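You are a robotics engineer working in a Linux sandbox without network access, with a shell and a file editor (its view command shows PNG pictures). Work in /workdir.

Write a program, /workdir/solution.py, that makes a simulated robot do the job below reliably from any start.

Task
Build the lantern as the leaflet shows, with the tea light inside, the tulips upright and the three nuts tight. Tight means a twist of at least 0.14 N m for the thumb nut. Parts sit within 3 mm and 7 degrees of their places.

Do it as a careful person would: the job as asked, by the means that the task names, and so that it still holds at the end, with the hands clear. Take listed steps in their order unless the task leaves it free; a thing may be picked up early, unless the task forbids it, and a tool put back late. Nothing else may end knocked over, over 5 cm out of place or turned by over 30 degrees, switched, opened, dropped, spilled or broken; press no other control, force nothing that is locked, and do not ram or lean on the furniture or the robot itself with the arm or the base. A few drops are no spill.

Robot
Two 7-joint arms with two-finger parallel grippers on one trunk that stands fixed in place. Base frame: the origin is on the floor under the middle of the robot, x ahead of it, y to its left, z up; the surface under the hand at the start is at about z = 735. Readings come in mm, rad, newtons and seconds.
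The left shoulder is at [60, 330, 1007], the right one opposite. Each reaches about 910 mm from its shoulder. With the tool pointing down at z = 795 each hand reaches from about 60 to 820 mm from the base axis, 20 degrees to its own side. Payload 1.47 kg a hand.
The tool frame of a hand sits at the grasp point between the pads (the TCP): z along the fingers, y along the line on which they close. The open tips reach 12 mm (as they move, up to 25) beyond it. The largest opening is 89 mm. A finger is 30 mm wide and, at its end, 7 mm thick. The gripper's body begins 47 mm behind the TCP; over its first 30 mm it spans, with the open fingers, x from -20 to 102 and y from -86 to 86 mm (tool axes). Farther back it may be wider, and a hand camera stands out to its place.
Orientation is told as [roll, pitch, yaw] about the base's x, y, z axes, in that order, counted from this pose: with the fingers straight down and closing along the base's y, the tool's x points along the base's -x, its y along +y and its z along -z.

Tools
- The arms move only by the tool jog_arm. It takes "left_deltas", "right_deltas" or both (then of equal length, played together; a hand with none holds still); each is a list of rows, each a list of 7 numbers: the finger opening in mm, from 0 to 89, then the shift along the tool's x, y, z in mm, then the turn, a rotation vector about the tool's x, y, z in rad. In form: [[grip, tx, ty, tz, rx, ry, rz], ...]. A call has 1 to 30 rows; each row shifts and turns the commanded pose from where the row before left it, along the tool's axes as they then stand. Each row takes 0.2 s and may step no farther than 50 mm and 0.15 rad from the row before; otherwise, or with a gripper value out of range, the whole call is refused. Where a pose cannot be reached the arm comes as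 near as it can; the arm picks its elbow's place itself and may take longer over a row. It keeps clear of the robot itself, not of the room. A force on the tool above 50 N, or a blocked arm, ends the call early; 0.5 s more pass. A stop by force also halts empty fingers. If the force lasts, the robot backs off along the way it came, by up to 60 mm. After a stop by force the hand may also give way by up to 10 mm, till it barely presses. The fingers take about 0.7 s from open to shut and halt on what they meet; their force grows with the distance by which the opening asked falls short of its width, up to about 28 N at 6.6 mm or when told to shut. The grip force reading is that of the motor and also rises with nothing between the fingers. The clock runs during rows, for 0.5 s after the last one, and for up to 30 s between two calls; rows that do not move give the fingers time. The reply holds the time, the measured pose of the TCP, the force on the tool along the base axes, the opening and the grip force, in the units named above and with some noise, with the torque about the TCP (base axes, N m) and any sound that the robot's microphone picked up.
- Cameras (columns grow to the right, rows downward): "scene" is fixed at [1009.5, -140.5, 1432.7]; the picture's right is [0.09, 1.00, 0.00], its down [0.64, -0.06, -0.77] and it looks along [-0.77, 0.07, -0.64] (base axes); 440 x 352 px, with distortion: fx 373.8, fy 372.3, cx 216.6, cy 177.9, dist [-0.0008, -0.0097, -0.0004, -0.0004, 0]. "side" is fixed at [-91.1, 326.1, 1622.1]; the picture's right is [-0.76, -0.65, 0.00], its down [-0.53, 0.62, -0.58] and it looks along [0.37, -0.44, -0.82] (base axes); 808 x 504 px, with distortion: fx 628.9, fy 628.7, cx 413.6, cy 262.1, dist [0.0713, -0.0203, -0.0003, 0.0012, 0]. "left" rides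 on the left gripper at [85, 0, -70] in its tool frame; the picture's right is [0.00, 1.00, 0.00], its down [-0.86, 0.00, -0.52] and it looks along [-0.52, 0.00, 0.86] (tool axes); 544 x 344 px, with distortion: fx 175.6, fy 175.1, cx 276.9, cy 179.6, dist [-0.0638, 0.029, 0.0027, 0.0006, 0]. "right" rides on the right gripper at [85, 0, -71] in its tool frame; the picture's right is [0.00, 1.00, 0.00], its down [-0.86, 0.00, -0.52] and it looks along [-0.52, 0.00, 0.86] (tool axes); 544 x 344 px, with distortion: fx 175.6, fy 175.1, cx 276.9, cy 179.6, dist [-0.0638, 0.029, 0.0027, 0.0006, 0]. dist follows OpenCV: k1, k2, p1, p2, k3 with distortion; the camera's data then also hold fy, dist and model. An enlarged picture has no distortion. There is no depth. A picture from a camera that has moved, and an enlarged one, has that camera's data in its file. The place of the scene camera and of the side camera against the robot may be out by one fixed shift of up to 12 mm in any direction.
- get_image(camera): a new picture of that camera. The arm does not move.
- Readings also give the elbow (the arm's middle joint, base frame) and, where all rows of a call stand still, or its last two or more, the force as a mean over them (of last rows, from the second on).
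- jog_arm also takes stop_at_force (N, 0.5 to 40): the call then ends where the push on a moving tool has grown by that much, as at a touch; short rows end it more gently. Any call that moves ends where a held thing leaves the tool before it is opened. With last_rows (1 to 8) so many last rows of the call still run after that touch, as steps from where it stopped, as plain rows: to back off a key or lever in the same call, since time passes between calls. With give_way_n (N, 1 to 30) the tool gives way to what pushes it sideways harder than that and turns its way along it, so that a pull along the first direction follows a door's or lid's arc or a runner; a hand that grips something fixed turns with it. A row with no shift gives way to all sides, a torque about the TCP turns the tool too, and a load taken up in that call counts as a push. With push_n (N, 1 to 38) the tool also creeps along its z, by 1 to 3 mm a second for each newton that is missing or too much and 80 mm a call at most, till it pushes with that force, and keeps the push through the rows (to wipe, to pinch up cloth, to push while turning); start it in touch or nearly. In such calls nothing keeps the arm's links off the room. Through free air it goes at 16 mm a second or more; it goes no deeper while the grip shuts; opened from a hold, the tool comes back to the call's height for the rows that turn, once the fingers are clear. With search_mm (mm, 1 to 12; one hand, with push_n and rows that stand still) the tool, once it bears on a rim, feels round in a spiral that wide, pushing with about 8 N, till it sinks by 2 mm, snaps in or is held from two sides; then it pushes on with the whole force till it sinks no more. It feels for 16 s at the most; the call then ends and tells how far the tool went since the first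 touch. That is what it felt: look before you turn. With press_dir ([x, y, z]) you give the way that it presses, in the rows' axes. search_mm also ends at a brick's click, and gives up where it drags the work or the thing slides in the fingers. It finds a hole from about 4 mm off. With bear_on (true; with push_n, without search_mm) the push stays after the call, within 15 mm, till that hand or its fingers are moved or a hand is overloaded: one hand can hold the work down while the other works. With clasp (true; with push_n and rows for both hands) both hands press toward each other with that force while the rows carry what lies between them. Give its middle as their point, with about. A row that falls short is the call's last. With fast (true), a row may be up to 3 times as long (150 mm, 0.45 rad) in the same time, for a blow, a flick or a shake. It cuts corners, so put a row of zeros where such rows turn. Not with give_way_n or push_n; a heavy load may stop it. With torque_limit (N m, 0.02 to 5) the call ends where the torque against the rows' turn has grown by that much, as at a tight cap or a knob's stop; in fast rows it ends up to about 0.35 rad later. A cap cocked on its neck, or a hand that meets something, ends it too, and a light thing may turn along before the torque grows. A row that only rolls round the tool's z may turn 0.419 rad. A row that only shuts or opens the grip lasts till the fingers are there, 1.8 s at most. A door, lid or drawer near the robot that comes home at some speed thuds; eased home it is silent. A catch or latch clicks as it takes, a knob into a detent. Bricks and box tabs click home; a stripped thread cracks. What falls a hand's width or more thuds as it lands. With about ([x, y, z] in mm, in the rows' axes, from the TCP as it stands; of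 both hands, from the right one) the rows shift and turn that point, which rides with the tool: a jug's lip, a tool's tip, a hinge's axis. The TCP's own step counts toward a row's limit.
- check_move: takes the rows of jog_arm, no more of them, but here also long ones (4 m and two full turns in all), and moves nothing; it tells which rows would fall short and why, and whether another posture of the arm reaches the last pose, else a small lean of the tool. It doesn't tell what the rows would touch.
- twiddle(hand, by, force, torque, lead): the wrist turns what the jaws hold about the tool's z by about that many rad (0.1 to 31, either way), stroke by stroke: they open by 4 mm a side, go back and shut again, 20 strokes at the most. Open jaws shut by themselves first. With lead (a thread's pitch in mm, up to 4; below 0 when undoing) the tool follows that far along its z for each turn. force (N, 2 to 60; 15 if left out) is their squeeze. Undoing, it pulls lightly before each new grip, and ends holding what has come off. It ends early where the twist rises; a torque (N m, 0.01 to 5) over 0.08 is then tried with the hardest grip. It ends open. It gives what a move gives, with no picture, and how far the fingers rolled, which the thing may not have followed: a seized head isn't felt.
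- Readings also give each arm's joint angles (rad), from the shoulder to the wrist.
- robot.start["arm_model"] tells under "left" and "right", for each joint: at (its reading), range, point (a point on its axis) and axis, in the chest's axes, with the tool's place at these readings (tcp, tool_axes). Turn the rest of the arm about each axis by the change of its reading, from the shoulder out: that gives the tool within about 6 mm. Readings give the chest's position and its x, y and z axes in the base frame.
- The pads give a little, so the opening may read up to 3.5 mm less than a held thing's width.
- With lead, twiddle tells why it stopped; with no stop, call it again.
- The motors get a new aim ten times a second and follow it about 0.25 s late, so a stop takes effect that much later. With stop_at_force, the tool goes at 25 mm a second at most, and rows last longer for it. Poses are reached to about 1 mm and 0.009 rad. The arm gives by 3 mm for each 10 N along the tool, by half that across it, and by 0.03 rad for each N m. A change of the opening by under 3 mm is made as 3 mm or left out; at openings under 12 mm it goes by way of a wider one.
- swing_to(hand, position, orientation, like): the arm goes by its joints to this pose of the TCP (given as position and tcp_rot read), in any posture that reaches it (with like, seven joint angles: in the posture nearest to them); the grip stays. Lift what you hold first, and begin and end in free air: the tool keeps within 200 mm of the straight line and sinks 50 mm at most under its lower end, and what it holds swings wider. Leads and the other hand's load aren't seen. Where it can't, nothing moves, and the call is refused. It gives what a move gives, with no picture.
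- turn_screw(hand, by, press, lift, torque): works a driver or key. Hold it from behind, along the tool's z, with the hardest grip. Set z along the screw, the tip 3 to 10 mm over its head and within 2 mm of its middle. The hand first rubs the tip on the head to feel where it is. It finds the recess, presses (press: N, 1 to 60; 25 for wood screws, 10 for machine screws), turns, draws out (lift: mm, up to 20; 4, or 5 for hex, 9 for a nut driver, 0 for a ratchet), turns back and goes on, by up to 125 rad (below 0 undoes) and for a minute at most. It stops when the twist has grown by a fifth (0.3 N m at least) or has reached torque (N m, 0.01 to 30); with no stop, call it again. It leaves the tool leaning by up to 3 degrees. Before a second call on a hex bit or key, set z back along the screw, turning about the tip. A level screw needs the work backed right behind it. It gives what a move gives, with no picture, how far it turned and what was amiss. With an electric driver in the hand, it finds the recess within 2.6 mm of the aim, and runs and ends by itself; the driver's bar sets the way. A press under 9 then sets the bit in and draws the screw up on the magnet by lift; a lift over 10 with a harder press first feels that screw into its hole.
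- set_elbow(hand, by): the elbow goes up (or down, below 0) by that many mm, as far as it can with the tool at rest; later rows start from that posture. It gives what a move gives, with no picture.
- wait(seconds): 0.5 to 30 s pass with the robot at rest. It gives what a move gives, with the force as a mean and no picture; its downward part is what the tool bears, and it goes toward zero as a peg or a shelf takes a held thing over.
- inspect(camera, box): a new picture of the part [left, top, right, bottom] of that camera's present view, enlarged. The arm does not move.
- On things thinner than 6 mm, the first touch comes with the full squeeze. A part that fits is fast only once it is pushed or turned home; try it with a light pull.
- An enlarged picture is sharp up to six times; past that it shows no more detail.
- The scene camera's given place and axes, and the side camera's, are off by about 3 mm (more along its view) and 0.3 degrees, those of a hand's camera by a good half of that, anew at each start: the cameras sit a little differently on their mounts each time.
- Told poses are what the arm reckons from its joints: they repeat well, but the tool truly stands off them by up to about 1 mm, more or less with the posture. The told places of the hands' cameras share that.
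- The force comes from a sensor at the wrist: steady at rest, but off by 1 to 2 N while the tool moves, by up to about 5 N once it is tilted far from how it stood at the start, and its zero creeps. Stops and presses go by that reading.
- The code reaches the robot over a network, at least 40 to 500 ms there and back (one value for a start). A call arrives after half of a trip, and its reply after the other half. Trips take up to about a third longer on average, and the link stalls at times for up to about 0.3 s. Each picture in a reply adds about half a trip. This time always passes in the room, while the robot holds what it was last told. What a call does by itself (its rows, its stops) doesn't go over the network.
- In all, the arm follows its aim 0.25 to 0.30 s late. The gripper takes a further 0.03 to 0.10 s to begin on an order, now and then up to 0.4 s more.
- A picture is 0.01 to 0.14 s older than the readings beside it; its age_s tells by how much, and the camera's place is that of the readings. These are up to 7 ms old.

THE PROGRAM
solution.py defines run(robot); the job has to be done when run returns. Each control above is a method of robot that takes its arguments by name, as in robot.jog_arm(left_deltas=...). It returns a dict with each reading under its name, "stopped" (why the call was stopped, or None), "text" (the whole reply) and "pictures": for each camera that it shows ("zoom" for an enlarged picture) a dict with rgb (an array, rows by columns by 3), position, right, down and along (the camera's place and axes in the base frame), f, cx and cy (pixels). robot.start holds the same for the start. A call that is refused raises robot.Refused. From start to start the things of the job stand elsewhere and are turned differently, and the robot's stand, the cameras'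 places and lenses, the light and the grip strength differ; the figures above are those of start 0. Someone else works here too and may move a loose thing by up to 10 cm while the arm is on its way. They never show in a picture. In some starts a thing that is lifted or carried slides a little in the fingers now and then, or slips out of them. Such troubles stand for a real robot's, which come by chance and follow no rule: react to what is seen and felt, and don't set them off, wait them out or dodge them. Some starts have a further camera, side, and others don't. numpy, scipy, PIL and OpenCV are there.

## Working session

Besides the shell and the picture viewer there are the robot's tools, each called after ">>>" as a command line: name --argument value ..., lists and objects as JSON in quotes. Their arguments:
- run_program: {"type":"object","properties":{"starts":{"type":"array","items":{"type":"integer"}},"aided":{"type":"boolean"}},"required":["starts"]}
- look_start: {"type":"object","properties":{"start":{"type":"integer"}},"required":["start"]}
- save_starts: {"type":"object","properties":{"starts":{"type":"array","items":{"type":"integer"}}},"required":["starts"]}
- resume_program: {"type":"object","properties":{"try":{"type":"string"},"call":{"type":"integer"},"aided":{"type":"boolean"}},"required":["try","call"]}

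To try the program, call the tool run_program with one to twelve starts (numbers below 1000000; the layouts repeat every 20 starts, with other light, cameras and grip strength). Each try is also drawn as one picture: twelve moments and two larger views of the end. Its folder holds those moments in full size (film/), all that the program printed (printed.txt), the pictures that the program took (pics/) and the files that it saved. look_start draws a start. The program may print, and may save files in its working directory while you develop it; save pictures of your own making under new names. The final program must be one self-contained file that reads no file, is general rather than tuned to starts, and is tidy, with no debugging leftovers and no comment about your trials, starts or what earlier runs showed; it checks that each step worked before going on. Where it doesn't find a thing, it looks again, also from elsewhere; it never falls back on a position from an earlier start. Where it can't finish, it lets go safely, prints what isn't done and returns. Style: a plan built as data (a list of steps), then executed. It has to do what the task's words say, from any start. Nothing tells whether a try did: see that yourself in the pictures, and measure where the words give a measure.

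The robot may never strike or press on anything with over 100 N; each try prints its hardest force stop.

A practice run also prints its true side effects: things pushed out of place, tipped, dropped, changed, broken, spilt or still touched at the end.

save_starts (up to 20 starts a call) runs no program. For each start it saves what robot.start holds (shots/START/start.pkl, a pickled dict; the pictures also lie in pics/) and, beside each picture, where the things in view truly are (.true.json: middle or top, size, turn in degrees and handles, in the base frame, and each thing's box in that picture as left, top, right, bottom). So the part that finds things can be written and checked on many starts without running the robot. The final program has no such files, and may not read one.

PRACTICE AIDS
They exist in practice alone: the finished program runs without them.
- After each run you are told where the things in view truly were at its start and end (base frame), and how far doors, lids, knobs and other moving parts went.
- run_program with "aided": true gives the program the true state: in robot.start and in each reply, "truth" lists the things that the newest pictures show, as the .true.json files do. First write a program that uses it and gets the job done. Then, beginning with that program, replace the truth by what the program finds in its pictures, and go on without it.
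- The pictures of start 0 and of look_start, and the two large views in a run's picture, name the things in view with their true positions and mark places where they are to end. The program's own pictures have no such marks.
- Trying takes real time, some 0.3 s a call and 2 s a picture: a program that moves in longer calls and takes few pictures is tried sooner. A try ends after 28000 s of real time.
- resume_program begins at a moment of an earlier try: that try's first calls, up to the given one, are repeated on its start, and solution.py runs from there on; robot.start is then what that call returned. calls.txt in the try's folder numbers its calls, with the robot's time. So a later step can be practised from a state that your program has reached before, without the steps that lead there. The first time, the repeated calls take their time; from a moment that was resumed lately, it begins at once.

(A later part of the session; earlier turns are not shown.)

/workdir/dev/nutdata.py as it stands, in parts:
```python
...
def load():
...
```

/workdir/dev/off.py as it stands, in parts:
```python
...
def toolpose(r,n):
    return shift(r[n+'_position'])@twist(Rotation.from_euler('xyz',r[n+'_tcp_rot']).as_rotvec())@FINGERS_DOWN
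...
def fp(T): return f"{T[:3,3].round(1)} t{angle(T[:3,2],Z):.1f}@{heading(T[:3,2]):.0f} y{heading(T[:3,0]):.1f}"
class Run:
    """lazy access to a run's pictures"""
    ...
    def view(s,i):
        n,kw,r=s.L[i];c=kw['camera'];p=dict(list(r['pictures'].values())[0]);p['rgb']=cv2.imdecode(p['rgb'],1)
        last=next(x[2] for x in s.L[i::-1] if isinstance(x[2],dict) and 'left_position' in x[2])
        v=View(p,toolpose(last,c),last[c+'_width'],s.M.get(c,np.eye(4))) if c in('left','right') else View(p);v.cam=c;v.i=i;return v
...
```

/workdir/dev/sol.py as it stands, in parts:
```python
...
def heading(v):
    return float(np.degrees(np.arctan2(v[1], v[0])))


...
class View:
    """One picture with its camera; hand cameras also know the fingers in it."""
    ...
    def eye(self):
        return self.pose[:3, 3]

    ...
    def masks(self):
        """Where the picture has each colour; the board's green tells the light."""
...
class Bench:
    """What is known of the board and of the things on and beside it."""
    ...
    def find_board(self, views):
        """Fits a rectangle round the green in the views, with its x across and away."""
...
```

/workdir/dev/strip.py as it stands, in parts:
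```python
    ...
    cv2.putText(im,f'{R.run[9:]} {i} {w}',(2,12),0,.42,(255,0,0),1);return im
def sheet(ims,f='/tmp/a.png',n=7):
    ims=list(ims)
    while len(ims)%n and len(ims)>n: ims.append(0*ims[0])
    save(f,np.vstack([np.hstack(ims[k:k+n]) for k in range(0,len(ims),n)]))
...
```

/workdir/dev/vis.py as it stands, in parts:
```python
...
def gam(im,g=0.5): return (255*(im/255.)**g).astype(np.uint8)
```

```bash
cd /workdir && cat src/50_build.py; cat dev/off.py dev/rec.py dev/final.py dev/build.sh
```

```text
# ---------------------------------------------------------------- the work

ATTEMPTS, HOME = 7, 3.0
NUDGES = [(0, 0), (1, 0), (-1, 0), (0, 1.5), (0, -1.5), (2, 0), (-2, 0),
          *product((1, -1), (1.5, -1.5))]
TIGHT, PITCH = 0.2, 0.8


class Builder(Crew):
    """Carries out the steps of the plan."""

    def take_aim(self, part, move):
        """The move, corrected by a look at the lantern from where the hand will come down."""
        hand = self.use(move.hand)
        self.travel(hand, self.bench.aloft(self.bench.lifted(part.kind, move.goal) @ move.grip))
        return replace(move, goal=self.register(hand) @ move.goal)

    def reach_for(self, part, move):
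        """Brings the fingers to a part, after a last look that it is still there."""
        hand, kind = self.use(move.hand), part.kind
        part.pose = move.origin
        aloft, near, tool = move.approach(self.bench, kind)
        hand.set_grip(move.opening)
        self.travel(hand, aloft)
        hand.move(near)
        log('pick', hand.name, tool, 'hold', (kind.holds + [DRAG]).index(move.hold), move.opening, 'cost', move.cost, 'to', move.goal @ move.grip)
        hidden = move.hold.width < 3
        if not hidden and not lies_there(hand.look(part.middle, kind.size + 6), part):
            raise Trouble("it has been moved")
        if hand.feel(tool, 6, 5) and distance(hand.pose[:3, 3], tool[:3, 3]) > 4:
            raise Trouble("the fingers met something on their way down")

    def drag(self, part, move):
        hand = move.hand
        hand.feel(raised(hand.aim, -20), 3)
        log('drag', hand.pose, hand.force)
        rows = hand.rows_to(move.goal @ inverse(move.origin) @ hand.aim, 3)
        hand.jog(hand.still(3) + rows, push_n=5, press_dir=hand.downward)
        log('dragged', hand.pose, hand.force)
        self.let_go(hand)
        part.pose = move.goal

    def pick(self, part, move):
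        """Shuts the fingers on a part and draws it up."""
        hand, width, tool = move.hand, move.hold.width, move.origin @ move.grip
        if self.bench.headroom(apply(tool, gripper_points(width))) < 0.5:
            hand.scrape_shut(width)
        else:
            hand.set_grip(0)
        log('grip', hand.opening, hand.force, (inverse(hand.pose) @ tool)[:3, 3])
        if abs(hand.opening - width) > min(4.5, 0.6 * width):
            raise Trouble("the fingers did not get hold of it")
        miss = inverse(hand.pose) @ tool
        miss = shift(miss[:3, 3] * (X + Z)) @ twist(rotation_vector(miss) * Y)
        hand.load = Load(part, move.hold, miss @ inverse(move.grip), hand.opening)
        self.bench.loose.remove(part)
        if not self.bench.on_lantern(part):
            self.bench.holders.append(part.holder)
        hand.move(raised(hand.aim, 25), pace=10)

    def look_in_hand(self, hand):
        """Sees how the held part sits in the fingers now."""
        load, kind = hand.load, hand.load.part.kind
        thought = hand.pose @ load.held
        view = hand.look(apply(thought, kind.middle), kind.size + (20 if kind.sheet else 10))
        score, pose = locate_held(view, kind, thought, load.hold)
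        log('in hand', score, (inverse(hand.pose) @ pose - load.held)[:3, 3], np.degrees(rotation_vector(inverse(hand.pose) @ pose @ inverse(load.held))), hand.opening, true_offset(kind, thought), keep=(kind.name, load.held, kind.holds.index(load.hold)))
        if kind.sheet and load.hold is kind.holds[0]:
            pose = raised(thought, -hand.above(pose))
        if score > 0.3:
            load.held = inverse(hand.pose) @ pose

    def lift(self, hand):
        hand.move(hand.placing(self.bench.lifted(hand.load.part.kind, hand.aim @ hand.load.held)))

    def bring(self, hand, goal):
        """Carries the held part to a place above its goal."""
        self.lift(hand)
        self.travel(hand, hand.placing(self.bench.lifted(hand.load.part.kind, goal)))

    def lower(self, hand, goal, entry):
        """Lowers the held part home, feeling round wherever it catches."""
        kind, hold = hand.load.part.kind, hand.load.hold
        self.look_in_hand(hand)
        hand.settle(hand.placing(raised(goal, entry + 5)))
        caught = kind.sheet and hand.feel(raised(hand.aim, -9), 3, 0.5)
        if kind.sheet and hold is not kind.holds[0]:
            return not caught and self.ease_in(hand, goal)
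        if caught:
            log('caught', (hand.pose @ hand.load.held)[:3, 3] - goal[:3, 3], hand.force)
            self.feel_round(hand, goal)
        for near_enough in (HOME, HOME + 1.5, HOME + 2):
            hand.feel(raised(hand.aim, -hand.above(goal) - 4), 5, 2.5)
            log('lower', bool(hand.reading['stopped']), (hand.pose @ hand.load.held)[:3, 3] - goal[:3, 3], hand.force)
            if hand.above(goal) > near_enough:
                self.look_in_hand(hand)
            before = hand.above(goal)
            if before < near_enough:
                return True
            self.feel_round(hand, goal)
            if before - 1.5 < hand.above(goal) < min(entry - 30, kind.bite):
                return True
        return hand.above(goal) < near_enough

    def feel_round(self, hand, goal):
        hand.jog(hand.still(8), push_n=6, search_mm=4, press_dir=hand.downward)
        hand.aim = shift(hand.pose[:3, 3]) @ attitude(hand.placing(goal))
        log('search', hand.reading['stopped'], (hand.pose @ hand.load.held)[:3, 3] - goal[:3, 3], hand.force)

    def ease_in(self, hand, goal):
        """Lowers a sheet that would swivel in the fingers if it were pressed."""
        hand.feel(raised(hand.aim, -hand.above(goal) - 4), 5, 2.5)
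        log('ease', (hand.pose @ hand.load.held)[:3, 3] - goal[:3, 3], hand.force)
        self.look_in_hand(hand)
        return distance((hand.pose @ hand.load.held)[:3, 3], goal[:3, 3]) < 12

    def let_go(self, hand):
        hand.load = None
        hand.set_grip(hand.opening + RELEASE_ROOM)
        hand.move(hand.aim @ shift(0, 0, -40), pace=15)
        self.rise(hand)
        hand.set_grip(WIDE_OPEN)

    def put_down(self, hand, goal):
        kind = hand.load.part.kind
        self.bring(hand, goal)
        hand.move(hand.placing(raised(goal, 15 + kind.bite)))
        hand.feel(hand.placing(raised(goal, -1)), 4, 3)
        log('rest', goal, 'tool', hand.pose, hand.above(goal))
        self.let_go(hand)
        self.bench.loose.append(Part(kind, goal))

    def fetch(self, step):
        """Takes up the step's part, first setting it down elsewhere if it lies awkwardly.

        Gives the move that is to take it to its seat, or None if it is there already.
        """
        for _ in range(6):
            for part in self.find(step.kind):
                if step.is_met_by(part, self.bench.lantern):
                    self.bench.loose.remove(part)
                    return None
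                move = Planner(self.bench, self.hands, part, step.seat, self.tried).best()
                if move:
                    break
                log('no move')
            else:
                raise Trouble(f"no {step.kind.name} is to be seen where the fingers can get at it")
            self.tried.append(move)
            if move.fitting:
                move = self.take_aim(part, move)
            self.reach_for(part, move)
            if move.hold is DRAG:
                self.drag(part, move)
                continue
            self.pick(part, move)
            if move.fitting:
                return move
            self.put_down(move.hand, move.goal)
        raise Trouble("it does not come to lie well")

    def insert(self, step, hand, goal):
        entry = (hand.lantern @ step.seat)[2, 3] + step.entry - goal[2, 3]
        self.bring(hand, goal)
        for nudge in NUDGES:
            if self.lower(hand, goal @ shift(nudge, 0), entry):
                self.let_go(hand)
                return
            self.lift(hand)
        raise Trouble("it does not go down into its place")

    def install(self, step):
        """Fetches a part, sets it in its place and looks that it sits there."""
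        move = self.fetch(step)
        if move:
            with self.mishaps(step):
                self.insert(step, move.hand, move.goal)
            self.check(step)
        self.bench.seat(Part(step.kind, step.seat))

    def tighten(self, step):
        """Runs a nut down its thread till the twist tells that it is tight."""
        hand, hold = self.use(self.nearer((self.bench.lantern @ step.seat)[:3, 3])), NUT.holds[0]
        yaw = turn(Z, hand.yaw + 45 * hand.side)
        tool = raised(shift((hand.lantern @ step.seat)[:3, 3]) @ yaw @ hold.tool(), 1.5)
        self.travel(hand, raised(tool, CRUISE))
        tool = self.register(hand) @ tool
        hand.set_grip(hold.release)
        hand.settle(raised(tool, 25))
        for _ in range(5):
            if hand.feel(shift(tool[:3, 3]) @ pointing(hand.facing), 6, 5):
                raise Trouble("the fingers met something beside the nut")
            stopped = hand.twiddle(by=13, force=15, torque=TIGHT, lead=PITCH)
            log('twiddle', hand.pose, hand.pose[:3, 3] - tool[:3, 3], hand.opening, {k: v for k, v in hand.reading.items() if not k.startswith(('left_', 'right_', 'chest', 'truth', 'text', 'pict'))})
            if stopped and "torque" in stopped:
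                self.let_go(hand)
                self.bench.seat(Part(NUT, step.seat))
                self.check(step)
                return
        raise Trouble("it does not get tight")

    def check(self, step):
        """Looks that the step's part is in its seat; one that sits askew counts as loose."""
        hand = self.hand
        for retry in (0, 1):
            if retry:
                self.register(hand)
            part = self.seen_at(step.kind, hand.lantern @ step.seat, retry)
            if part and step.is_met_by(part, hand.lantern):
                return
        if part and self.bench.lacks(step.kind):
            self.bench.loose.append(part)
        raise Trouble("it sits askew" if part else "it is not in its place")

    def withdraw(self):
        """Puts back what the working hand holds, and takes the hand clear."""
        hand = self.hand
        with suppress(*self.faults):
            if hand.load:
                self.put_down(hand, hand.load.part.pose)
        with suppress(*self.faults):
            if hand.load:
                hand.feel(raised(hand.aim, TABLE - hand.aim[2, 3]), 4, 5)
        with suppress(*self.faults):
            self.let_go(hand)

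    @property
    def faults(self):
        return Trouble, self.robot.Refused  #DEV
        return Trouble, self.robot.Refused, ValueError, IndexError, cv2.error

    @contextmanager
    def mishaps(self, step):
        try:
            yield
        except self.faults as fault:
            print(f"{step.title}: {fault}")
            log('TROUBLE', fault, self.hand.reading['stopped'], self.hand.pose)
            self.robot.get_image(camera=self.hand.name)  #DEV
            if self.hand:
                self.withdraw()

    def carry_out(self, step):
        """Tries a step, looking round afresh after each failure; tells whether it is done."""
        self.tried = []
        for attempt in range(ATTEMPTS):
            log('==', step.title, round(self.hands[0].reading['clock'] if not self.hand else self.hand.reading['clock']))
            self.attempt = attempt
            with self.mishaps(step):
                if attempt and step.action is Builder.install:
                    self.take_stock()
                step.action(self, step)
                return True
        return False

    def finish(self):
        """Takes both hands clear of the work."""
        with suppress(*self.faults):
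            if self.hand:
                self.park(self.hand)


import sys,pickle,json,glob,time; sys.path.insert(0,'/workdir/dev')
import sol
from sol import *
from vis import save,gam
np.set_printoptions(suppress=True,linewidth=200,precision=2)
def loadlog(run):
    L=pickle.load(open(f'/workdir/runs/{run}/log.pkl','rb'))
    for n,kw,r in L:
        if isinstance(r,dict):
            for p in r.get('pictures',{}).values():
                if p['rgb'].ndim==1: p['rgb']=cv2.imdecode(p['rgb'],1)
    return L
def toolpose(r,n):
    return shift(r[n+'_position'])@twist(Rotation.from_euler('xyz',r[n+'_tcp_rot']).as_rotvec())@FINGERS_DOWN
def views(L,mounts={}):
    V={};last=L[0][2]
    for i,(n,kw,r) in enumerate(L):
        if not isinstance(r,dict): continue
        if 'left_position' in r: last=r
        if n in('inspect','get_image'):
            c=kw['camera'];p=list(r['pictures'].values())[0]
            V[i]=View(p,toolpose(last,c),last[c+'_width'],mounts.get(c,np.eye(4))) if c in('left','right') else View(p)
            V[i].cam=c
    return V
def draw(v,edges,pose,crop=True,n=400,g=0.6,size=400):
    im=gam(v.rgb,g);P,uv,nn=v.outline(edges,pose,n)
    if len(P)==0: return cv2.resize(im,(size,size*346//544))
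    o=np.zeros(2);s=size/544
    if crop:
        lo,hi=uv.min(0),uv.max(0);c=(lo+hi)/2;h=(hi-lo).max()/2*1.15+4;o=c-h;s=size/(2*h)
        im=cv2.warpAffine(im,np.array([[s,0,-o[0]*s],[0,s,-o[1]*s]]),(size,size),flags=cv2.INTER_CUBIC)
    else: im=cv2.warpAffine(im,np.array([[s,0,0],[0,s,0]]),(size,int(346*s)),flags=cv2.INTER_CUBIC)
    for u in (uv-o)*s:
        x,y=np.rint(u).astype(int)
        if 0<=y<im.shape[0] and 0<=x<im.shape[1]: im[y,x]=(255,0,255)
    return im
def pp(T):
    return f"{T[:3,3]} up{T[:2,2]*1000} yaw{heading(T[:3,0]):.2f}"
def flat(v,T,half,s,grid=0,g=.6):
    n=int(2*half*s);q=(np.arange(n)-(n-1)/2)/s
    A,B=np.meshgrid(q,q,indexing='ij');im=gam(v.sample(v.project(apply(T,np.stack([A,B,0*A],-1)))),g)
    if grid:
        o=im.copy()
        for k in range(-int(half/grid),int(half/grid)+1):
            j=int(round((n-1)/2+k*grid*s));col=(255,0,0) if k%5==0 else (0,255,255)
            cv2.line(o,(j,0),(j,n),col);cv2.line(o,(0,j),(n,j),col)
        im=cv2.addWeighted(im,.8,o,.2,0)
    return im
def rzmap(vs,poses,rs,zs,section=None,near=0):
    """edge energy for rims of scale r at height z"""
    sec=CIRCLE if section is None else section
    a,b=sec,np.roll(sec,-1,0);k=max(1,120//len(sec));f=((np.arange(k)+.5)/k)[:,None,None]
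    q=(a+(b-a)*f).reshape(-1,2);t=np.tile(unit(b-a),(k,1));M=0
    R,Zz=np.meshgrid(rs,zs)
    for v,T in zip(vs,poses):
        g=cv2.GaussianBlur(v.rgb,(0,0),.7);gx,gy=(cv2.Scharr(g,cv2.CV_32F,k,1-k)/32 for k in(1,0))
        P=apply(T,np.concatenate([R.reshape(-1,1,1)*q,np.broadcast_to(Zz.reshape(-1,1,1),(R.size,len(q),1))],-1))
        uv=v.project(P);d=unit(v.project(P+np.pad(t,[(0,0),(0,1)])@T[:3,:3].T*.1)-uv);uv=uv.astype(np.float32)
        sx,sy=(cv2.remap(m,uv[...,0],uv[...,1],cv2.INTER_LINEAR) for m in(gx,gy))
        e=np.linalg.norm(sx*d[...,1:]-sy*d[...,:1],axis=2)-np.linalg.norm(sx*d[...,:1]+sy*d[...,1:],axis=2)
        M=M+np.sqrt(np.sqrt(np.maximum(e,0)).mean(1)).reshape(R.shape)
    return M/len(vs)
def peaks(M,rs,zs,n=8):
    from scipy.ndimage import maximum_filter
    i,j=np.nonzero(M==maximum_filter(M,7));o=np.argsort(-M[i,j])[:n]
    return ' '.join(f"(r{rs[j[k]]:.1f} z{zs[i[k]]:.1f} {M[i[k],j[k]]:.2f})" for k in o)
def bundle(fn,par,groups,its=10,reach=1.0,fitmount=True,psig=1.0,tilt=1e-4,verbose=True,zsig=50):
    """groups: list of dict(views, pose, mount). par: dict name->value"""
    from scipy.spatial import cKDTree
    names=list(par);x=np.array([par[k] for k in names],float);x0=x.copy();n=len(x)
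    for w in np.geomspace(reach,.35,its):
        E=fn(**dict(zip(names,x)));tree=cKDTree(E[:,:3])
        D=[]
        for k in range(n):
            for eps in(1e-6,-1e-6):
                F=fn(**dict(zip(names,x+eps*np.eye(n)[k])))
                if F.shape==E.shape: break
            D.append((F[:,:3]-E[:,:3])/eps if F.shape==E.shape else 0*E[:,:3])
        D=np.array(D).reshape(n,len(E),3)
        N=n+12*len(groups);H=np.zeros((N,N));b=np.zeros(N);H[:n,:n]=np.eye(n)/psig**2;b[:n]=(x0-x)/psig**2;sc=[]
        for gi,g in enumerate(groups):
            o=n+12*gi;sg=np.r_[50,50,zsig,tilt,tilt,1,[1.5 if fitmount else 1e-5]*3,[.003 if fitmount else 1e-8]*3]
            H[o:o+12,o:o+12]+=np.diag(sg**-2.)
            if fitmount: b[o+6:o+12]-=np.r_[g['mount'][:3,3],rotation_vector(g['mount'])]/sg[6:]**2
            T=g['pose']
            for v in g['views']:
                v.pose=v.told@g['mount'];P,W,m,wt=edge_equations(v,E,T,w);sc.append(wt.sum())
                if not len(P): continue
                idx=tree.query(apply(inverse(T),P))[1];J=np.zeros((len(P),N))
                J[:,:n]=np.einsum('kij,ij->ik',D[:,idx],W@T[:3,:3]);J[:,o:o+3]=W;J[:,o+3:o+6]=np.cross(P-T[:3,3],W)
                J[:,o+6:o+9]=-W@v.pose[:3,:3];J[:,o+9:o+12]=-np.cross(P-v.eye,W)@v.pose[:3,:3]
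                H+=J.T*wt@J/.05**2;b+=J.T*wt@m/.05**2
        d=np.linalg.solve(H,b);x+=d[:n]
        for gi,g in enumerate(groups):
            e=d[n+12*gi:];g['pose']=shift(e[:3])@about(g['pose'][:3,3],twist(e[3:6]))@g['pose'];g['mount']=g['mount']@shift(e[6:9])@twist(e[9:12])
    if verbose:
        print({k:round(float(v),2) for k,v in zip(names,x)},'score',np.array(sc))
        for g in groups: print('  ',pp(g['pose']),'mount',g['mount'][:3,3],rotation_vector(g['mount'])*1000)
    return dict(zip(names,x))
NM={'candle cup':'cup','tea light':'tea light','corner post':'post','blue tulip panel':'blue panel','yellow tulip panel':'yellow panel','top ring':'ring','lantern roof':'roof'}
K={k.name:k for k in KINDS}
sol.log=lambda *a,**k:None;sol.true_offset=lambda *a:""
def outlines(run): return open(f'/workdir/runs/{run}/out.txt').read().split('\n')
def mounts(run):
    import re
    M={}
    for l in outlines(run):
        if ' calib ' in l:
            a,b=[np.array(x.split(),float) for x in re.findall(r'\[(.*?)\]',l)[:2]];M[l.split()[2]]=shift(a)@twist(b/1000)
    return M
def truth(L,i,name,p):
    c=[t for t in L[i][2].get('truth',[]) if NM.get(t['name'])==name]
    return min(c,key=lambda t:distance(t['centre'],p)) if c else dict(centre=p,tilt=0,yaw=0)
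class _R: pass
def restore(run,title,L=None):
    st=pickle.load(open(f'/workdir/runs/{run}/states.pkl','rb'))[title]
    s0=L[0][2] if L else loadlog(run)[0][2]
    r=_R();r.start=s0;r.get_image=lambda camera:s0
    B=Builder(r);d=st['bench']
    if 'fitted' in d: d['seated']=[(n,inverse(d['lantern'])@p,m) for n,p,m in d.pop('fitted')]
    for k in('loose','seated','refuted'): d[k]=[Part(K[n],p,m) for n,p,m in d.get(k,[])]
    d['holders']=[Part(K[h[0]],h[1]).holder if isinstance(h,tuple) else h for h in d['holders']]
    vars(B.bench).update(d)
    for h,(m,l) in zip(B.hands,st['hands']): h.mount,h.lantern=m,l
    return B
def keeps(run): return pickle.load(open(f'/workdir/runs/{run}/keep.pkl','rb'))
def ft(T): return f"{T[:3,3].round()} y{(heading(T[:3,1])-90)%360:.0f} l{angle(T[:3,2],-Z):.0f}"
def fp(T): return f"{T[:3,3].round(1)} t{angle(T[:3,2],Z):.1f}@{heading(T[:3,2]):.0f} y{heading(T[:3,0]):.1f}"
class Run:
    """lazy access to a run's pictures"""
    def __init__(s,run):
        s.run=run;s.L=pickle.load(open(f'/workdir/runs/{run}/log.pkl','rb'));s.M=mounts(run);s.K=keeps(run);s.ids=[i for i,x in enumerate(s.L) if x[0] in('inspect','get_image') and isinstance(x[2],dict)]
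        for p in s.L[0][2]['pictures'].values():
            if p['rgb'].ndim==1: p['rgb']=cv2.imdecode(p['rgb'],1)
        try: s.M=dict(zip(('left','right'),[m for m,l in list(pickle.load(open(f'/workdir/runs/{run}/states.pkl','rb')).values())[0]['hands']]))
        except Exception: pass
    def view(s,i):
        n,kw,r=s.L[i];c=kw['camera'];p=dict(list(r['pictures'].values())[0]);p['rgb']=cv2.imdecode(p['rgb'],1)
        last=next(x[2] for x in s.L[i::-1] if isinstance(x[2],dict) and 'left_position' in x[2])
        v=View(p,toolpose(last,c),last[c+'_width'],s.M.get(c,np.eye(4))) if c in('left','right') else View(p);v.cam=c;v.i=i;return v
    def last(s,i,n=1): return [s.view(j) for j in [j for j in s.ids if j<=i][-n:]]
    def kept(s,what,name=None): return [(i,k) for i,(w,k) in s.K.items() if w==what and (name is None or name in k[0])]
    def truth(s,i,name,p): return truth(s.L,i,name,p)
    def builder(s,title): return restore(s.run,title,s.L)


# ---- dev recorder
import pickle as _pk, time as _tm
_out=open('out.txt','w',buffering=1);_keep={}
def log(*a,keep=None):
    def f(x):
        if isinstance(x,np.ndarray):
            if x.shape==(4,4):
                if x[2,2]<-.3: return f"<{f(x[:3,3])} yaw{(heading(x[:3,1])-90)%360:.0f} lean{np.degrees(np.arcsin(x[2,0])):.0f}/{np.degrees(np.arcsin(x[2,1])):.0f}>"
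                return f"<{f(x[:3,3])} tilt{angle(x[:3,2],Z):.1f}@{heading(x[:3,2]):.0f} yaw{heading(x[:3,0]):.1f}>"
            return '['+' '.join(f'{v:.1f}' for v in x.ravel())+']'
        if isinstance(x,(list,tuple)): return '('+' '.join(map(f,x))+')'
        if isinstance(x,float): return f'{x:.2f}'
        return str(x)
    if keep is not None: _keep[len(_R.log)-1]=(a[0],keep)
    print(len(_R.log)-1,*map(f,a),file=_out)
Hand.force=property(lambda s:np.array(s.reading[s.name+"_force"],float))
class _Rec:
    def __init__(s,robot): s.r=robot; s.start=robot.start; s.Refused=robot.Refused; s.log=[('start',{},robot.start)]
    def __getattr__(s,n):
        f=getattr(s.r,n)
        def g(**kw):
            try: r=f(**kw)
            except s.Refused as e:
                s.log.append((n,kw,str(e))); log('REFUSED',n,e); raise
            q=dict(r);q['pictures']={k:dict(p,rgb=cv2.imencode('.png',p['rgb'])[1].ravel()) for k,p in r.get('pictures',{}).items()}
            s.log.append((n,kw,q))
            for k in r:
                if 'leant' in k: print('   !! call',len(s.log)-1,k,r[k])
                if 'leant' in k or 'sound' in k or 'heard' in k: log('!!',k,r[k])
            return r
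        return g
_NM={'candle cup':'cup','tea light':'tea light','corner post':'post','blue tulip panel':'blue panel','yellow tulip panel':'yellow panel','top ring':'ring','lantern roof':'roof'}
def true_offset(kind,pose):
    m=apply(pose,kind.middle);c=[t for t in _R.log[-1][2].get('truth',[]) if _NM.get(t['name'])==kind.name and distance(t['centre'],m)<60]
    if not c: return ''
    t=min(c,key=lambda t:distance(t['centre'],m));return ('true',t['centre']-m,t.get('tilt'))
def scene_zoom(robot,p):
    u,v=View(_R.log[3][2]['pictures']['scene'] if 'scene' in _R.log[3][2]['pictures'] else robot.get_image(camera='scene')['pictures']['scene']).project(p)
    robot.inspect(camera='scene',box=[int(u-37),int(v-30),int(u+37),int(v+30)])
_states={};_co=Builder.carry_out
def _carry(self,step):
    globals()['_B']=self;globals()['_step']=step
    if not self.hand: return _co(self,step)
    b=self.bench;d=dict(vars(b));d['holders']=list(d['holders'])
    for k in('loose','seated','refuted'): d[k]=[(p.kind.name,p.pose,p.merit) for p in d[k]]
    _states[step.title]=dict(call=sum(isinstance(x[2],dict) for x in _R.log)-1,bench=d,hands=[(h.mount,h.lantern) for h in self.hands],hand=self.hand.name)
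    _pk.dump(_states,open('states.pkl','wb'))
    return _co(self,step)
Builder.carry_out=_carry
_run=run
def run(robot):
    R=_Rec(robot); globals()['_R']=R
    try: _run(R)
    finally:
        log('cpu',_tm.process_time())
        _pk.dump(R.log,open('log.pkl','wb'));_pk.dump(_keep,open('keep.pkl','wb'))
import glob,re,sys
src=''.join(open(f).read() for f in sorted(glob.glob('/workdir/src/*.py')))
out=[l for l in src.split('\n') if not re.match(r'\s*log\(',l) and not l.endswith('#DEV')]
s='\n'.join(out);compile(s,'s','exec')
open(sys.argv[1] if len(sys.argv)>1 else '/workdir/solution.py','w').write(s)
for i,l in enumerate(out):
    if len(l)>100: print(i+1,len(l),l)
print(len(out),'lines')
#!/bin/bash
cd /workdir; cat src/*.py "$@" > solution.py; cat src/*.py > dev/sol.py; python3 -c "compile(open('solution.py').read(),'s','exec')"
```

```bash
cd /workdir && cat > /tmp/fb.py <<'E'
from off import *
import glob,os
runs=[os.path.basename(p) for p in sorted(glob.glob('/workdir/runs/01[4-8]_*'))]
out=[]
for run in runs:
    try: R=Run(run)
    except Exception as e: print(run,'no log'); continue
    ids=[i for i in R.ids if R.L[i][0]=='inspect']
    sc=[i for i in R.ids if R.L[i][1]['camera']=='scene']
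    M=R.M;R.M={}
    v=R.view(ids[0]);s=R.view(sc[0])
    st=pickle.load(open(f'/workdir/runs/{run}/states.pkl','rb')) if os.path.exists(f'/workdir/runs/{run}/states.pkl') else None
    lan=list(st.values())[0]['bench']['lantern'] if st else None
    out.append((run,v,s,lan))
    print(run,ids[0],v.eye,None if lan is None else fp(lan))
pickle.dump(out,open('/tmp/fb.pkl','wb'))
E
timeout 500 dev/py /tmp/fb.py
```

```text
014_start0 8 [ 425.9  -61.7 1147.7] [419.6 -52.  746.6] t0.0@-87 y89.9
014_start1 8 [ 419.1   78.7 1147.1] [420.4  98.5 745.6] t0.0@93 y90.1
014_start10 8 [ 559.2  -69.1 1147.4] [570.5 -51.4 746.2] t0.0@-65 y90.0
014_start17 8 [ 510.    78.8 1147.5] [519.9  98.3 745.8] t0.0@178 y90.0
014_start4 8 [ 568.    38.1 1147. ] [570.4  49.1 745.8] t0.0@55 y90.1
014_start7 8 [ 567.6  -17.4 1146.8] [570.5  -1.5 746.8] t0.0@-13 y90.1
015_start2 10 [ 422.5    4.  1147.5] [419.2  -1.4 745.8] t0.0@143 y89.9
015_start5 10 [ 582.5   34.9 1146.5] [570.4  48.9 745.5] t0.0@-124 y89.9
015_start8 10 [ 469.    92.8 1147.2] [468.9  98.6 745.5] t0.0@-127 y90.0
016_start11 10 [ 506.4   42.6 1146.9] [519.7  47.7 746. ] t0.0@102 y90.0
016_start12 10 [ 418.4   97.3 1146.8] [419.   97.2 746.4] t0.0@171 y90.0
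016_start13 10 [ 459.2  -12.2 1147.2] [470.4  -2.3 746.8] t0.0@90 y89.9
016_start14 10 [ 508.3   80.1 1146.7] [520.8  98.1 746.7] t0.0@41 y90.0
016_start15 10 [ 455.7  -58.5 1147.4] [470.3 -52.3 746.2] t0.0@2 y90.0
016_start16 10 [ 517.8 -128.  1147.1] [520.   -1.1 746.3] t0.0@72 y90.0
016_start18 10 [ 404.7   -6.  1146.7] [419.4  -3.3 745.4] t0.0@-120 y90.0
016_start19 10 [ 518.8  -65.7 1147.1] [520.5 -51.5 746.9] t0.0@-52 y90.0
016_start28 10 [ 464.7   86.1 1147.3] [470.2  98.3 746. ] t0.0@140 y90.1
016_start3 10 [ 412.3  -50.8 1147.2] [419.6 -52.6 746.7] t0.0@104 y90.0
016_start6 10 [ 468.1   32.1 1147.3] [470.   48.6 746.5] t0.0@88 y90.0
016_start9 10 [ 420.7  -19.3 1147.9] [419.9  -1.1 746.8] t0.0@-25 y90.0
017_start13 10 [ 459.   -11.9 1146.9] [470.5  -2.4 746.7] t0.0@-52 y90.0
017_start16 10 [ 517.6 -127.3 1147.4] [519.9  -1.1 745.9] t0.0@65 y90.0
018_start13 10 [ 459.5  -12.4 1147. ] [470.6  -2.4 747.1] t0.0@-37 y90.0
018_start16 10 [ 517.8 -128.4 1147.6] [520.2  -1.1 746.3] t0.0@67 y90.0
```

```bash
cd /workdir && cat > /tmp/fb2.py <<'E'
from off import *
D=pickle.load(open('/tmp/fb.pkl','rb'))
ims=[]
for run,v,s,lan in D:
    b=Bench();b.find_board([s]);print(run,fp(b.board),b.half,'d',(b.board-lan)[:2,3])
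    if run in('016_start16','016_start9'):
        ims.append(np.hstack([gam(s.rgb,.8),np.repeat(s.masks['green'][...,None]*255,3,2).astype(np.uint8)]))
    if run.startswith(('016','017','018')):
        st=pickle.load(open(f'/workdir/runs/{run}/states.pkl','rb'));d=list(st.values())[0]['bench'];print('    refined',fp(d['board']),d['half'],(d['board']-lan)[:2,3])
cv2.imwrite('/tmp/a.png',np.vstack(ims)[...,::-1])
E
timeout 500 dev/py /tmp/fb2.py
```

```text
014_start0 [395.5 -53.1 747. ] t0.0@0 y0.1 [157.73 398.82] d [-24.09  -1.12]
014_start1 [389.1  88.4 747. ] t0.0@0 y-0.1 [159.03 395.87] d [-31.37 -10.15]
014_start10 [527.9 -58.2 747. ] t0.0@0 y-0.0 [158.95 402.42] d [-42.57  -6.77]
014_start17 [478.5  88.6 747. ] t0.0@0 y0.2 [158.91 395.3 ] d [-41.36  -9.78]
014_start4 [538.1  47.7 747. ] t0.0@0 y-0.1 [160.28 400.1 ] d [-32.34  -1.42]
014_start7 [536.7  -8.2 747. ] t0.0@0 y0.1 [157.45 396.44] d [-33.84  -6.71]
015_start2 [393.9  15.4 747. ] t0.0@0 y0.1 [160.46 403.18] d [-25.33  16.74]
015_start5 [552.   43.8 747. ] t0.0@0 y-0.0 [155.04 395.09] d [-18.33  -5.14]
015_start8 [440.2 103.8 747. ] t0.0@0 y-0.1 [159.29 401.31] d [-28.74   5.22]
016_start11 [476.6  53.8 747. ] t0.0@0 y0.4 [158.61 399.15] d [-43.08   6.14]
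    refined [473.5  48.3 746. ] t0.0@0 y0.0 [148.91 401.4 ] [-46.19   0.61]
016_start12 [389.6 109.  747. ] t0.0@0 y-0.1 [157.07 397.92] d [-29.41  11.77]
    refined [378.2  96.5 746.4] t0.0@0 y-0.1 [154.91 400.92] [-40.79  -0.69]
016_start13 [428.3  -1.5 747. ] t0.0@0 y0.4 [157.51 401.25] d [-42.17   0.8 ]
    refined [425.7  -2.8 746.8] t0.0@0 y0.0 [152.41 399.58] [-44.7   -0.49]
016_start14 [477.4  89.7 747. ] t0.0@0 y-0.2 [158.57 396.26] d [-43.45  -8.37]
    refined [473.1  96.8 746.7] t0.0@0 y0.1 [148.53 400.82] [-47.72  -1.27]
016_start15 [425.4 -46.8 747. ] t0.0@0 y0.2 [158.88 399.19] d [-44.98   5.48]
    refined [422.7 -52.7 746.2] t0.0@0 y0.0 [148.02 400.45] [-47.64  -0.37]
016_start16 [ 486.6 -120.   747. ] t0.0@0 y0.4 [159.14 288.62] d [ -33.4  -118.99]
    refined [481.2  -1.9 746.3] t0.0@0 y0.1 [155.47 400.07] [-38.78  -0.88]
016_start18 [376.    5.1 747. ] t0.0@0 y0.2 [159.24 397.14] d [-43.35   8.4 ]
    refined [371.3  -4.  745.4] t0.0@0 y-0.2 [150.52 400.02] [-48.08  -0.69]
016_start19 [487.  -55.3 747. ] t0.0@0 y0.1 [158.88 398.52] d [-33.52  -3.77]
    refined [478.7 -52.5 746.9] t0.0@0 y-0.1 [153.73 401.34] [-41.87  -1.03]
016_start28 [434.   95.4 747. ] t0.0@0 y-0.1 [157.98 398.12] d [-36.22  -2.87]
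    refined [426.5  99.  746. ] t0.0@0 y0.1 [151.99 400.74] [-43.7    0.66]
016_start3 [383.9 -40.  747. ] t0.0@0 y-0.2 [159.41 398.65] d [-35.67  12.61]
    refined [375.2 -52.6 746.7] t0.0@0 y-0.2 [150.76 400.34] [-44.47  -0.  ]
016_start6 [439.7  41.1 747. ] t0.0@0 y-0.1 [158.56 398.84] d [-30.28  -7.49]
    refined [428.2  49.  746.5] t0.0@0 y0.1 [153.91 400.7 ] [-41.83   0.46]
016_start9 [389.8 -11.5 747. ] t0.0@0 y-0.0 [157.84 397.08] d [-30.06 -10.37]
    refined [381.   -1.  746.8] t0.0@0 y0.1 [155.08 399.19] [-38.91   0.11]
017_start13 [428.3  -1.4 747. ] t0.0@0 y0.4 [157.51 401.33] d [-42.28   0.98]
    refined [426.7  -2.5 746.7] t0.0@0 y-0.2 [152.44 399.83] [-43.88  -0.16]
017_start16 [ 486.5 -119.   747. ] t0.0@0 y0.4 [159.   289.63] d [ -33.39 -117.89]
    refined [481.2  -1.7 745.9] t0.0@0 y0.0 [155.35 400.35] [-38.68  -0.6 ]
018_start13 [428.3  -1.5 747. ] t0.0@0 y0.4 [157.51 401.25] d [-42.36   0.92]
    refined [425.9  -2.8 747.1] t0.0@0 y-0.2 [152.03 399.83] [-44.71  -0.4 ]
018_start16 [ 486.6 -120.1  747. ] t0.0@0 y0.3 [159.19 288.59] d [ -33.61 -118.98]
    refined [481.9  -1.4 746.3] t0.0@0 y0.1 [156.33 399.84] [-38.26  -0.28]
```

View /tmp/a.png

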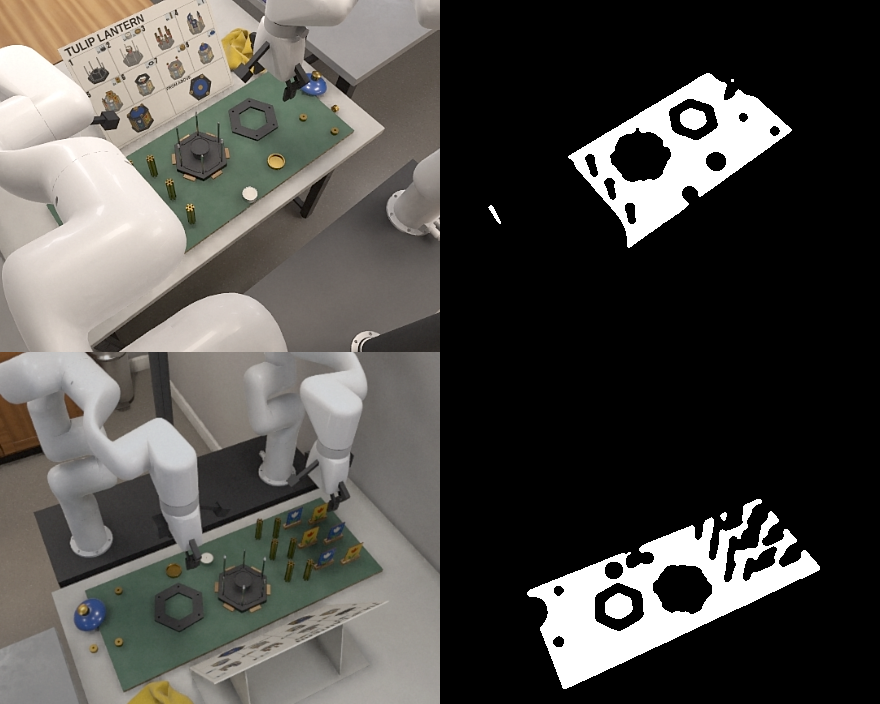

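>>> save_starts --starts '[40,41,42,43,44,45,46,47,48,49,50,51,52,53,54,55,56,57,58,59]'

```text
shots/40: start.pkl, pics/000_scene.true.json, pics/000_right.true.json, pics/000_left.true.json, pics/000_side.true.json
shots/41: start.pkl, pics/000_scene.true.json, pics/000_right.true.json, pics/000_left.true.json, pics/000_side.true.json
shots/42: start.pkl, pics/000_scene.true.json, pics/000_right.true.json, pics/000_left.true.json, pics/000_side.true.json
shots/43: start.pkl, pics/000_scene.true.json, pics/000_right.true.json, pics/000_left.true.json, pics/000_side.true.json
shots/44: start.pkl, pics/000_scene.true.json, pics/000_right.true.json, pics/000_left.true.json, pics/000_side.true.json
shots/45: start.pkl, pics/000_scene.true.json, pics/000_right.true.json, pics/000_left.true.json, pics/000_side.true.json
shots/46: start.pkl, pics/000_scene.true.json, pics/000_right.true.json, pics/000_left.true.json, pics/000_side.true.json
shots/47: start.pkl, pics/000_scene.true.json, pics/000_right.true.json, pics/000_left.true.json, pics/000_side.true.json
shots/48: start.pkl, pics/000_scene.true.json, pics/000_right.true.json, pics/000_left.true.json, pics/000_side.true.json
shots/49: start.pkl, pics/000_scene.true.json, pics/000_right.true.json, pics/000_left.true.json, pics/000_side.true.json
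shots/50: start.pkl, pics/000_scene.true.json, pics/000_right.true.json, pics/000_left.true.json, pics/000_side.true.json
shots/51: start.pkl, pics/000_scene.true.json, pics/000_right.true.json, pics/000_left.true.json, pics/000_side.true.json
shots/52: start.pkl, pics/000_scene.true.json, pics/000_right.true.json, pics/000_left.true.json, pics/000_side.true.json
shots/53: start.pkl, pics/000_scene.true.json, pics/000_right.true.json, pics/000_left.true.json, pics/000_side.true.json
shots/54: start.pkl, pics/000_scene.true.json, pics/000_right.true.json, pics/000_left.true.json, pics/000_side.true.json
shots/55: start.pkl, pics/000_scene.true.json, pics/000_right.true.json, pics/000_left.true.json, pics/000_side.true.json
shots/56: start.pkl, pics/000_scene.true.json, pics/000_right.true.json, pics/000_left.true.json, pics/000_side.true.json
shots/57: start.pkl, pics/000_scene.true.json, pics/000_right.true.json, pics/000_left.true.json, pics/000_side.true.json
shots/58: start.pkl, pics/000_scene.true.json, pics/000_right.true.json, pics/000_left.true.json, pics/000_side.true.json
shots/59: start.pkl, pics/000_scene.true.json, pics/000_right.true.json, pics/000_left.true.json, pics/000_side.true.json
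```

```bash
cd /workdir && ls shots | tr '\n' ' ' && python3 -c "
import json;d=json.load(open('shots/0/pics/000_scene.true.json'));print(str(d)[:1500])"
```

```text
0 1 10 11 12 13 14 15 16 17 18 19 2 3 4 40 41 42 43 44 45 46 47 48 49 5 50 51 52 53 54 55 56 57 58 59 6 7 8 9 {'time_s': 0.0, 'things': [{'name': 'candle cup', 'centre': [221.0, -188.0, 752.0], 'size': [46.0, 46.0, 12.0], 'yaw': -177.0, 'tilt': 32, 'foot_top_z': [734.0, 770.0], 'box': [164, 185, 181, 193]}, {'name': 'tea light', 'centre': [303.0, -31.0, 757.0], 'size': [38.0, 38.0, 20.0], 'yaw': -139.0, 'tilt': 0, 'foot_top_z': [747.0, 767.0], 'box': [226, 197, 240, 211]}, {'name': 'corner post', 'centre': [280.0, 78.0, 789.0], 'size': [19.0, 19.0, 84.0], 'yaw': -90.0, 'tilt': 0, 'foot_top_z': [747.0, 831.0], 'box': [268, 172, 279, 201]}, {'name': 'corner post', 'centre': [300.0, 128.0, 789.0], 'size': [19.0, 19.0, 84.0], 'yaw': -90.0, 'tilt': 0, 'foot_top_z': [747.0, 831.0], 'box': [289, 175, 300, 205]}, {'name': 'corner post', 'centre': [365.0, 78.0, 789.0], 'size': [19.0, 19.0, 84.0], 'yaw': -90.0, 'tilt': 0, 'foot_top_z': [747.0, 831.0], 'box': [276, 194, 287, 224]}, {'name': 'corner post', 'centre': [385.0, 128.0, 789.0], 'size': [19.0, 19.0, 84.0], 'yaw': -90.0, 'tilt': 0, 'foot_top_z': [747.0, 831.0], 'box': [297, 198, 310, 229]}, {'name': 'corner post', 'centre': [450.0, 78.0, 789.0], 'size': [19.0, 19.0, 84.0], 'yaw': -90.0, 'tilt': 0, 'foot_top_z': [747.0, 831.0], 'box': [283, 220, 296, 251]}, {'name': 'corner post', 'centre': [470.0, 128.0, 789.0], 'size': [19.0, 19.0, 84.0], 'yaw': -90.0, 'tilt': 0, 'foot_top_z': [747.0, 831.0], 'box': [306, 225, 321, 256]}, {'name': 'blue tulip panel', 'centre': [286.0, 198.0, 786.0], 'size': [51.0, 2.0, 79.0], 'yaw': -90.0, 'tilt': 2, '
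```

```bash
cd /workdir && cat > /tmp/fb3.py <<'E'
from off import *
ims=[]
for n in list(range(20))+list(range(40,60)):
    s=pickle.load(open(f'/workdir/shots/{n}/start.pkl','rb'))
    th=[t for c in('scene','left','right') for t in json.load(open(f'/workdir/shots/{n}/pics/000_{c}.true.json'))['things'] if t['name']=='corner post']
    p=min(th,key=lambda t:t['centre'][0]+t['centre'][1])['centre'];c=np.array([p[0]+140-35,p[1]-130])
    V={k:(View(q,toolpose(s,k),s[k+'_width']) if k in('left','right') else View(q)) for k,q in s['pictures'].items()}
    o=[]
    for use in(['scene'],['left','right'],['scene','left','right']):
        b=Bench()
        try: b.find_board([V[k] for k in use]);o.append(f"{(b.board[:2,3]-c).round()} {heading(b.board[:3,0]):.0f} {b.half.round()}")
        except Trouble as e:o.append(str(e))
    print(n,V['scene'].eye.round(),' | '.join(o))
    if n>=40: ims.append(cv2.resize(np.uint8(V['scene'].rgb),(275,220),interpolation=cv2.INTER_AREA))
cv2.imwrite('/tmp/a.png',np.vstack([np.hstack(ims[k:k+5]) for k in range(0,20,5)])[...,::-1])
E
timeout 500 dev/py /tmp/fb3.py
```

```text
0 [1010. -140. 1433.] [10. -1.] 0 [158. 399.] | [-1.  2.] 0 [158. 397.] | [ 4. -1.] 0 [164. 399.]
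1 [  88. -687. 1410.] [  4. -10.] -0 [159. 396.] | [-1.  0.] -0 [159. 399.] | [ 1. -3.] 0 [161. 403.]
2 [  -2. -815. 1395.] [ 9. 17.] 0 [160. 403.] | [31.  2.] -1 [132. 399.] | [ 9. 10.] 0 [160. 410.]
3 [ 219. -775. 1450.] [-1. 12.] -0 [159. 398.] | [-2. -1.] 0 [161. 403.] | [-2.  4.] 0 [162. 407.]
4 [ 770. -621. 1519.] [ 3. -0.] -0 [160. 400.] | [-0.  1.] 0 [161. 400.] | [1. 0.] -0 [162. 401.]
5 [1224.  -18. 1354.] [18. -4.] -0 [155. 395.] | [-3.  0.] 0 [159. 399.] | [ 6. -0.] 0 [167. 399.]
6 [ 901.    8. 1659.] [ 4. -7.] -0 [159. 399.] | [11.  4.] -0 [146. 398.] | [ 4. -2.] -0 [159. 404.]
7 [ 947. -453. 1541.] [ 2. -6.] 0 [157. 396.] | [-1.  2.] 0 [159. 399.] | [-0. -1.] 0 [159. 402.]
8 [ 924.  466. 1520.] [5. 5.] -0 [159. 402.] | [-1.  2.] 0 [161. 402.] | [1. 4.] 0 [164. 403.]
9 [1015. -389. 1898.] [  5. -10.] 0 [158. 397.] | [0. 3.] 0 [156. 397.] | [ 3. -4.] 0 [160. 404.]
10 [1066.  361. 1390.] [-7. -6.] -0 [159. 402.] | [-1.  1.] -0 [158. 400.] | [-5. -4.] -0 [162. 405.]
11 [1044. -384. 1428.] [-8.  6.] 0 [159. 399.] | [ 0. -0.] -0 [159. 398.] | [-4.  3.] 0 [163. 401.]
12 [1258. -128. 1701.] [ 5. 11.] -0 [157. 398.] | [20.  1.] 0 [137. 398.] | [5. 6.] -0 [157. 403.]
13 [1255. -549. 1676.] [-7.  1.] 0 [158. 401.] | [1. 1.] 0 [159. 400.] | [-3.  1.] 0 [162. 401.]
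14 [1104. -191. 1442.] [-8. -9.] -0 [159. 396.] | [0. 0.] 0 [162. 401.] | [-2. -2.] -0 [165. 403.]
15 [1010.  165. 1454.] [-9.  5.] 0 [159. 399.] | [-1.  1.] 0 [159. 398.] | [-5.  3.] 0 [163. 401.]
16 [  34.  306. 1678.] [ 1. -7.] 0 [159. 400.] | [3. 3.] 0 [160. 399.] | [ 1. -2.] 0 [160. 404.]
17 [ 209. -660. 1478.] [ -7. -10.] 0 [159. 395.] | [-1.  1.] 0 [159. 400.] | [-3. -2.] 0 [162. 402.]
18 [ 923. -806. 1705.] [-9.  7.] 0 [159. 397.] | [-1.  1.] 0 [162. 402.] | [-4.  1.] 0 [164. 403.]
19 [ 731. -686. 1473.] [ 2. -3.] 0 [159. 398.] | [2. 4.] 0 [162. 406.] | [2. 4.] 0 [162. 406.]
40 [ 936. -440. 1417.] [7. 2.] -0 [156. 394.] | [ 3. -1.] 0 [160. 400.] | [ 4. -1.] 0 [160. 400.]
41 [1021. -625. 1684.] [-2.  6.] -0 [160. 400.] | [-1.  5.] 0 [161. 402.] | [-1.  5.] -0 [161. 402.]
42 [  70. -852. 1369.] [-3. -3.] 0 [160. 397.] | [1. 2.] 0 [159. 401.] | [-1.  1.] 0 [161. 402.]
43 [ 902.  -94. 1571.] [-1. -1.] -0 [158. 398.] | [ 0. -1.] -0 [159. 398.] | [ 0. -1.] 0 [159. 398.]
44 [1215. -271. 1905.] [1. 9.] -0 [158. 399.] | [ 2. -0.] 0 [160. 399.] | [2. 4.] 0 [160. 403.]
45 [1124. -339. 1386.] [ 1. -3.] 0 [159. 400.] | [1. 1.] 0 [162. 398.] | [ 1. -2.] -0 [162. 400.]
46 [1021. -778. 1671.] [2. 1.] 0 [157. 397.] | [1. 7.] 0 [161. 405.] | [1. 7.] 0 [161. 405.]
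47 [1277. -466. 1746.] [-5. -3.] 0 [158. 399.] | [ 2. -2.] 0 [161. 402.] | [ 0. -2.] 0 [163. 402.]
48 [1051. -187. 1497.] [-8.  2.] 0 [158. 397.] | [-1.  1.] 0 [160. 396.] | [-3.  2.] 0 [162. 397.]
49 [ 127. -840. 1351.] [  6. -12.] -0 [159. 396.] | [1. 5.] 0 [159. 400.] | [ 3. -2.] 0 [161. 407.]
50 [1198. -241. 1428.] [-7. -8.] -0 [158. 399.] | [-2. -3.] -0 [159. 404.] | [-4. -3.] -0 [161. 404.]
51 [ 998.  125. 1597.] [ 6. -4.] 0 [157. 397.] | [0. 1.] 0 [158. 397.] | [ 3. -1.] 0 [161. 399.]
52 [ 761. -480. 1465.] [-11.   0.] -0 [159. 398.] | [-1.  2.] 0 [157. 399.] | [-6.  1.] -0 [163. 400.]
53 [1031. -300. 1502.] [13.  2.] 0 [158. 399.] | [-1.  2.] 0 [159. 399.] | [6. 2.] 0 [166. 399.]
54 [ 874.  295. 1679.] [4. 1.] -0 [158. 396.] | [-0.  2.] 0 [160. 400.] | [1. 2.] -0 [161. 401.]
55 [1306. -590. 1512.] [-13.   5.] 1 [158. 399.] | [0. 0.] 0 [159. 399.] | [-6.  3.] 0 [165. 401.]
56 [1368. -238. 1734.] [1. 5.] 0 [158. 399.] | [-3.  1.] 0 [161. 402.] | [-3.  2.] 0 [162. 402.]
57 [ 176. -701. 1408.] [-12.   1.] 0 [158. 395.] | [-4.  0.] 0 [162. 399.] | [-6.  0.] 0 [163. 399.]
58 [ 796. -565. 1472.] [ -2. -12.] 0 [159. 396.] | [-1.  3.] 0 [159. 397.] | [-2. -4.] 0 [159. 404.]
59 [ 101. -768. 1392.] [ 3. -0.] -0 [159. 398.] | [-2.  3.] -0 [161. 401.] | [-1.  3.] -0 [162. 401.]
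```

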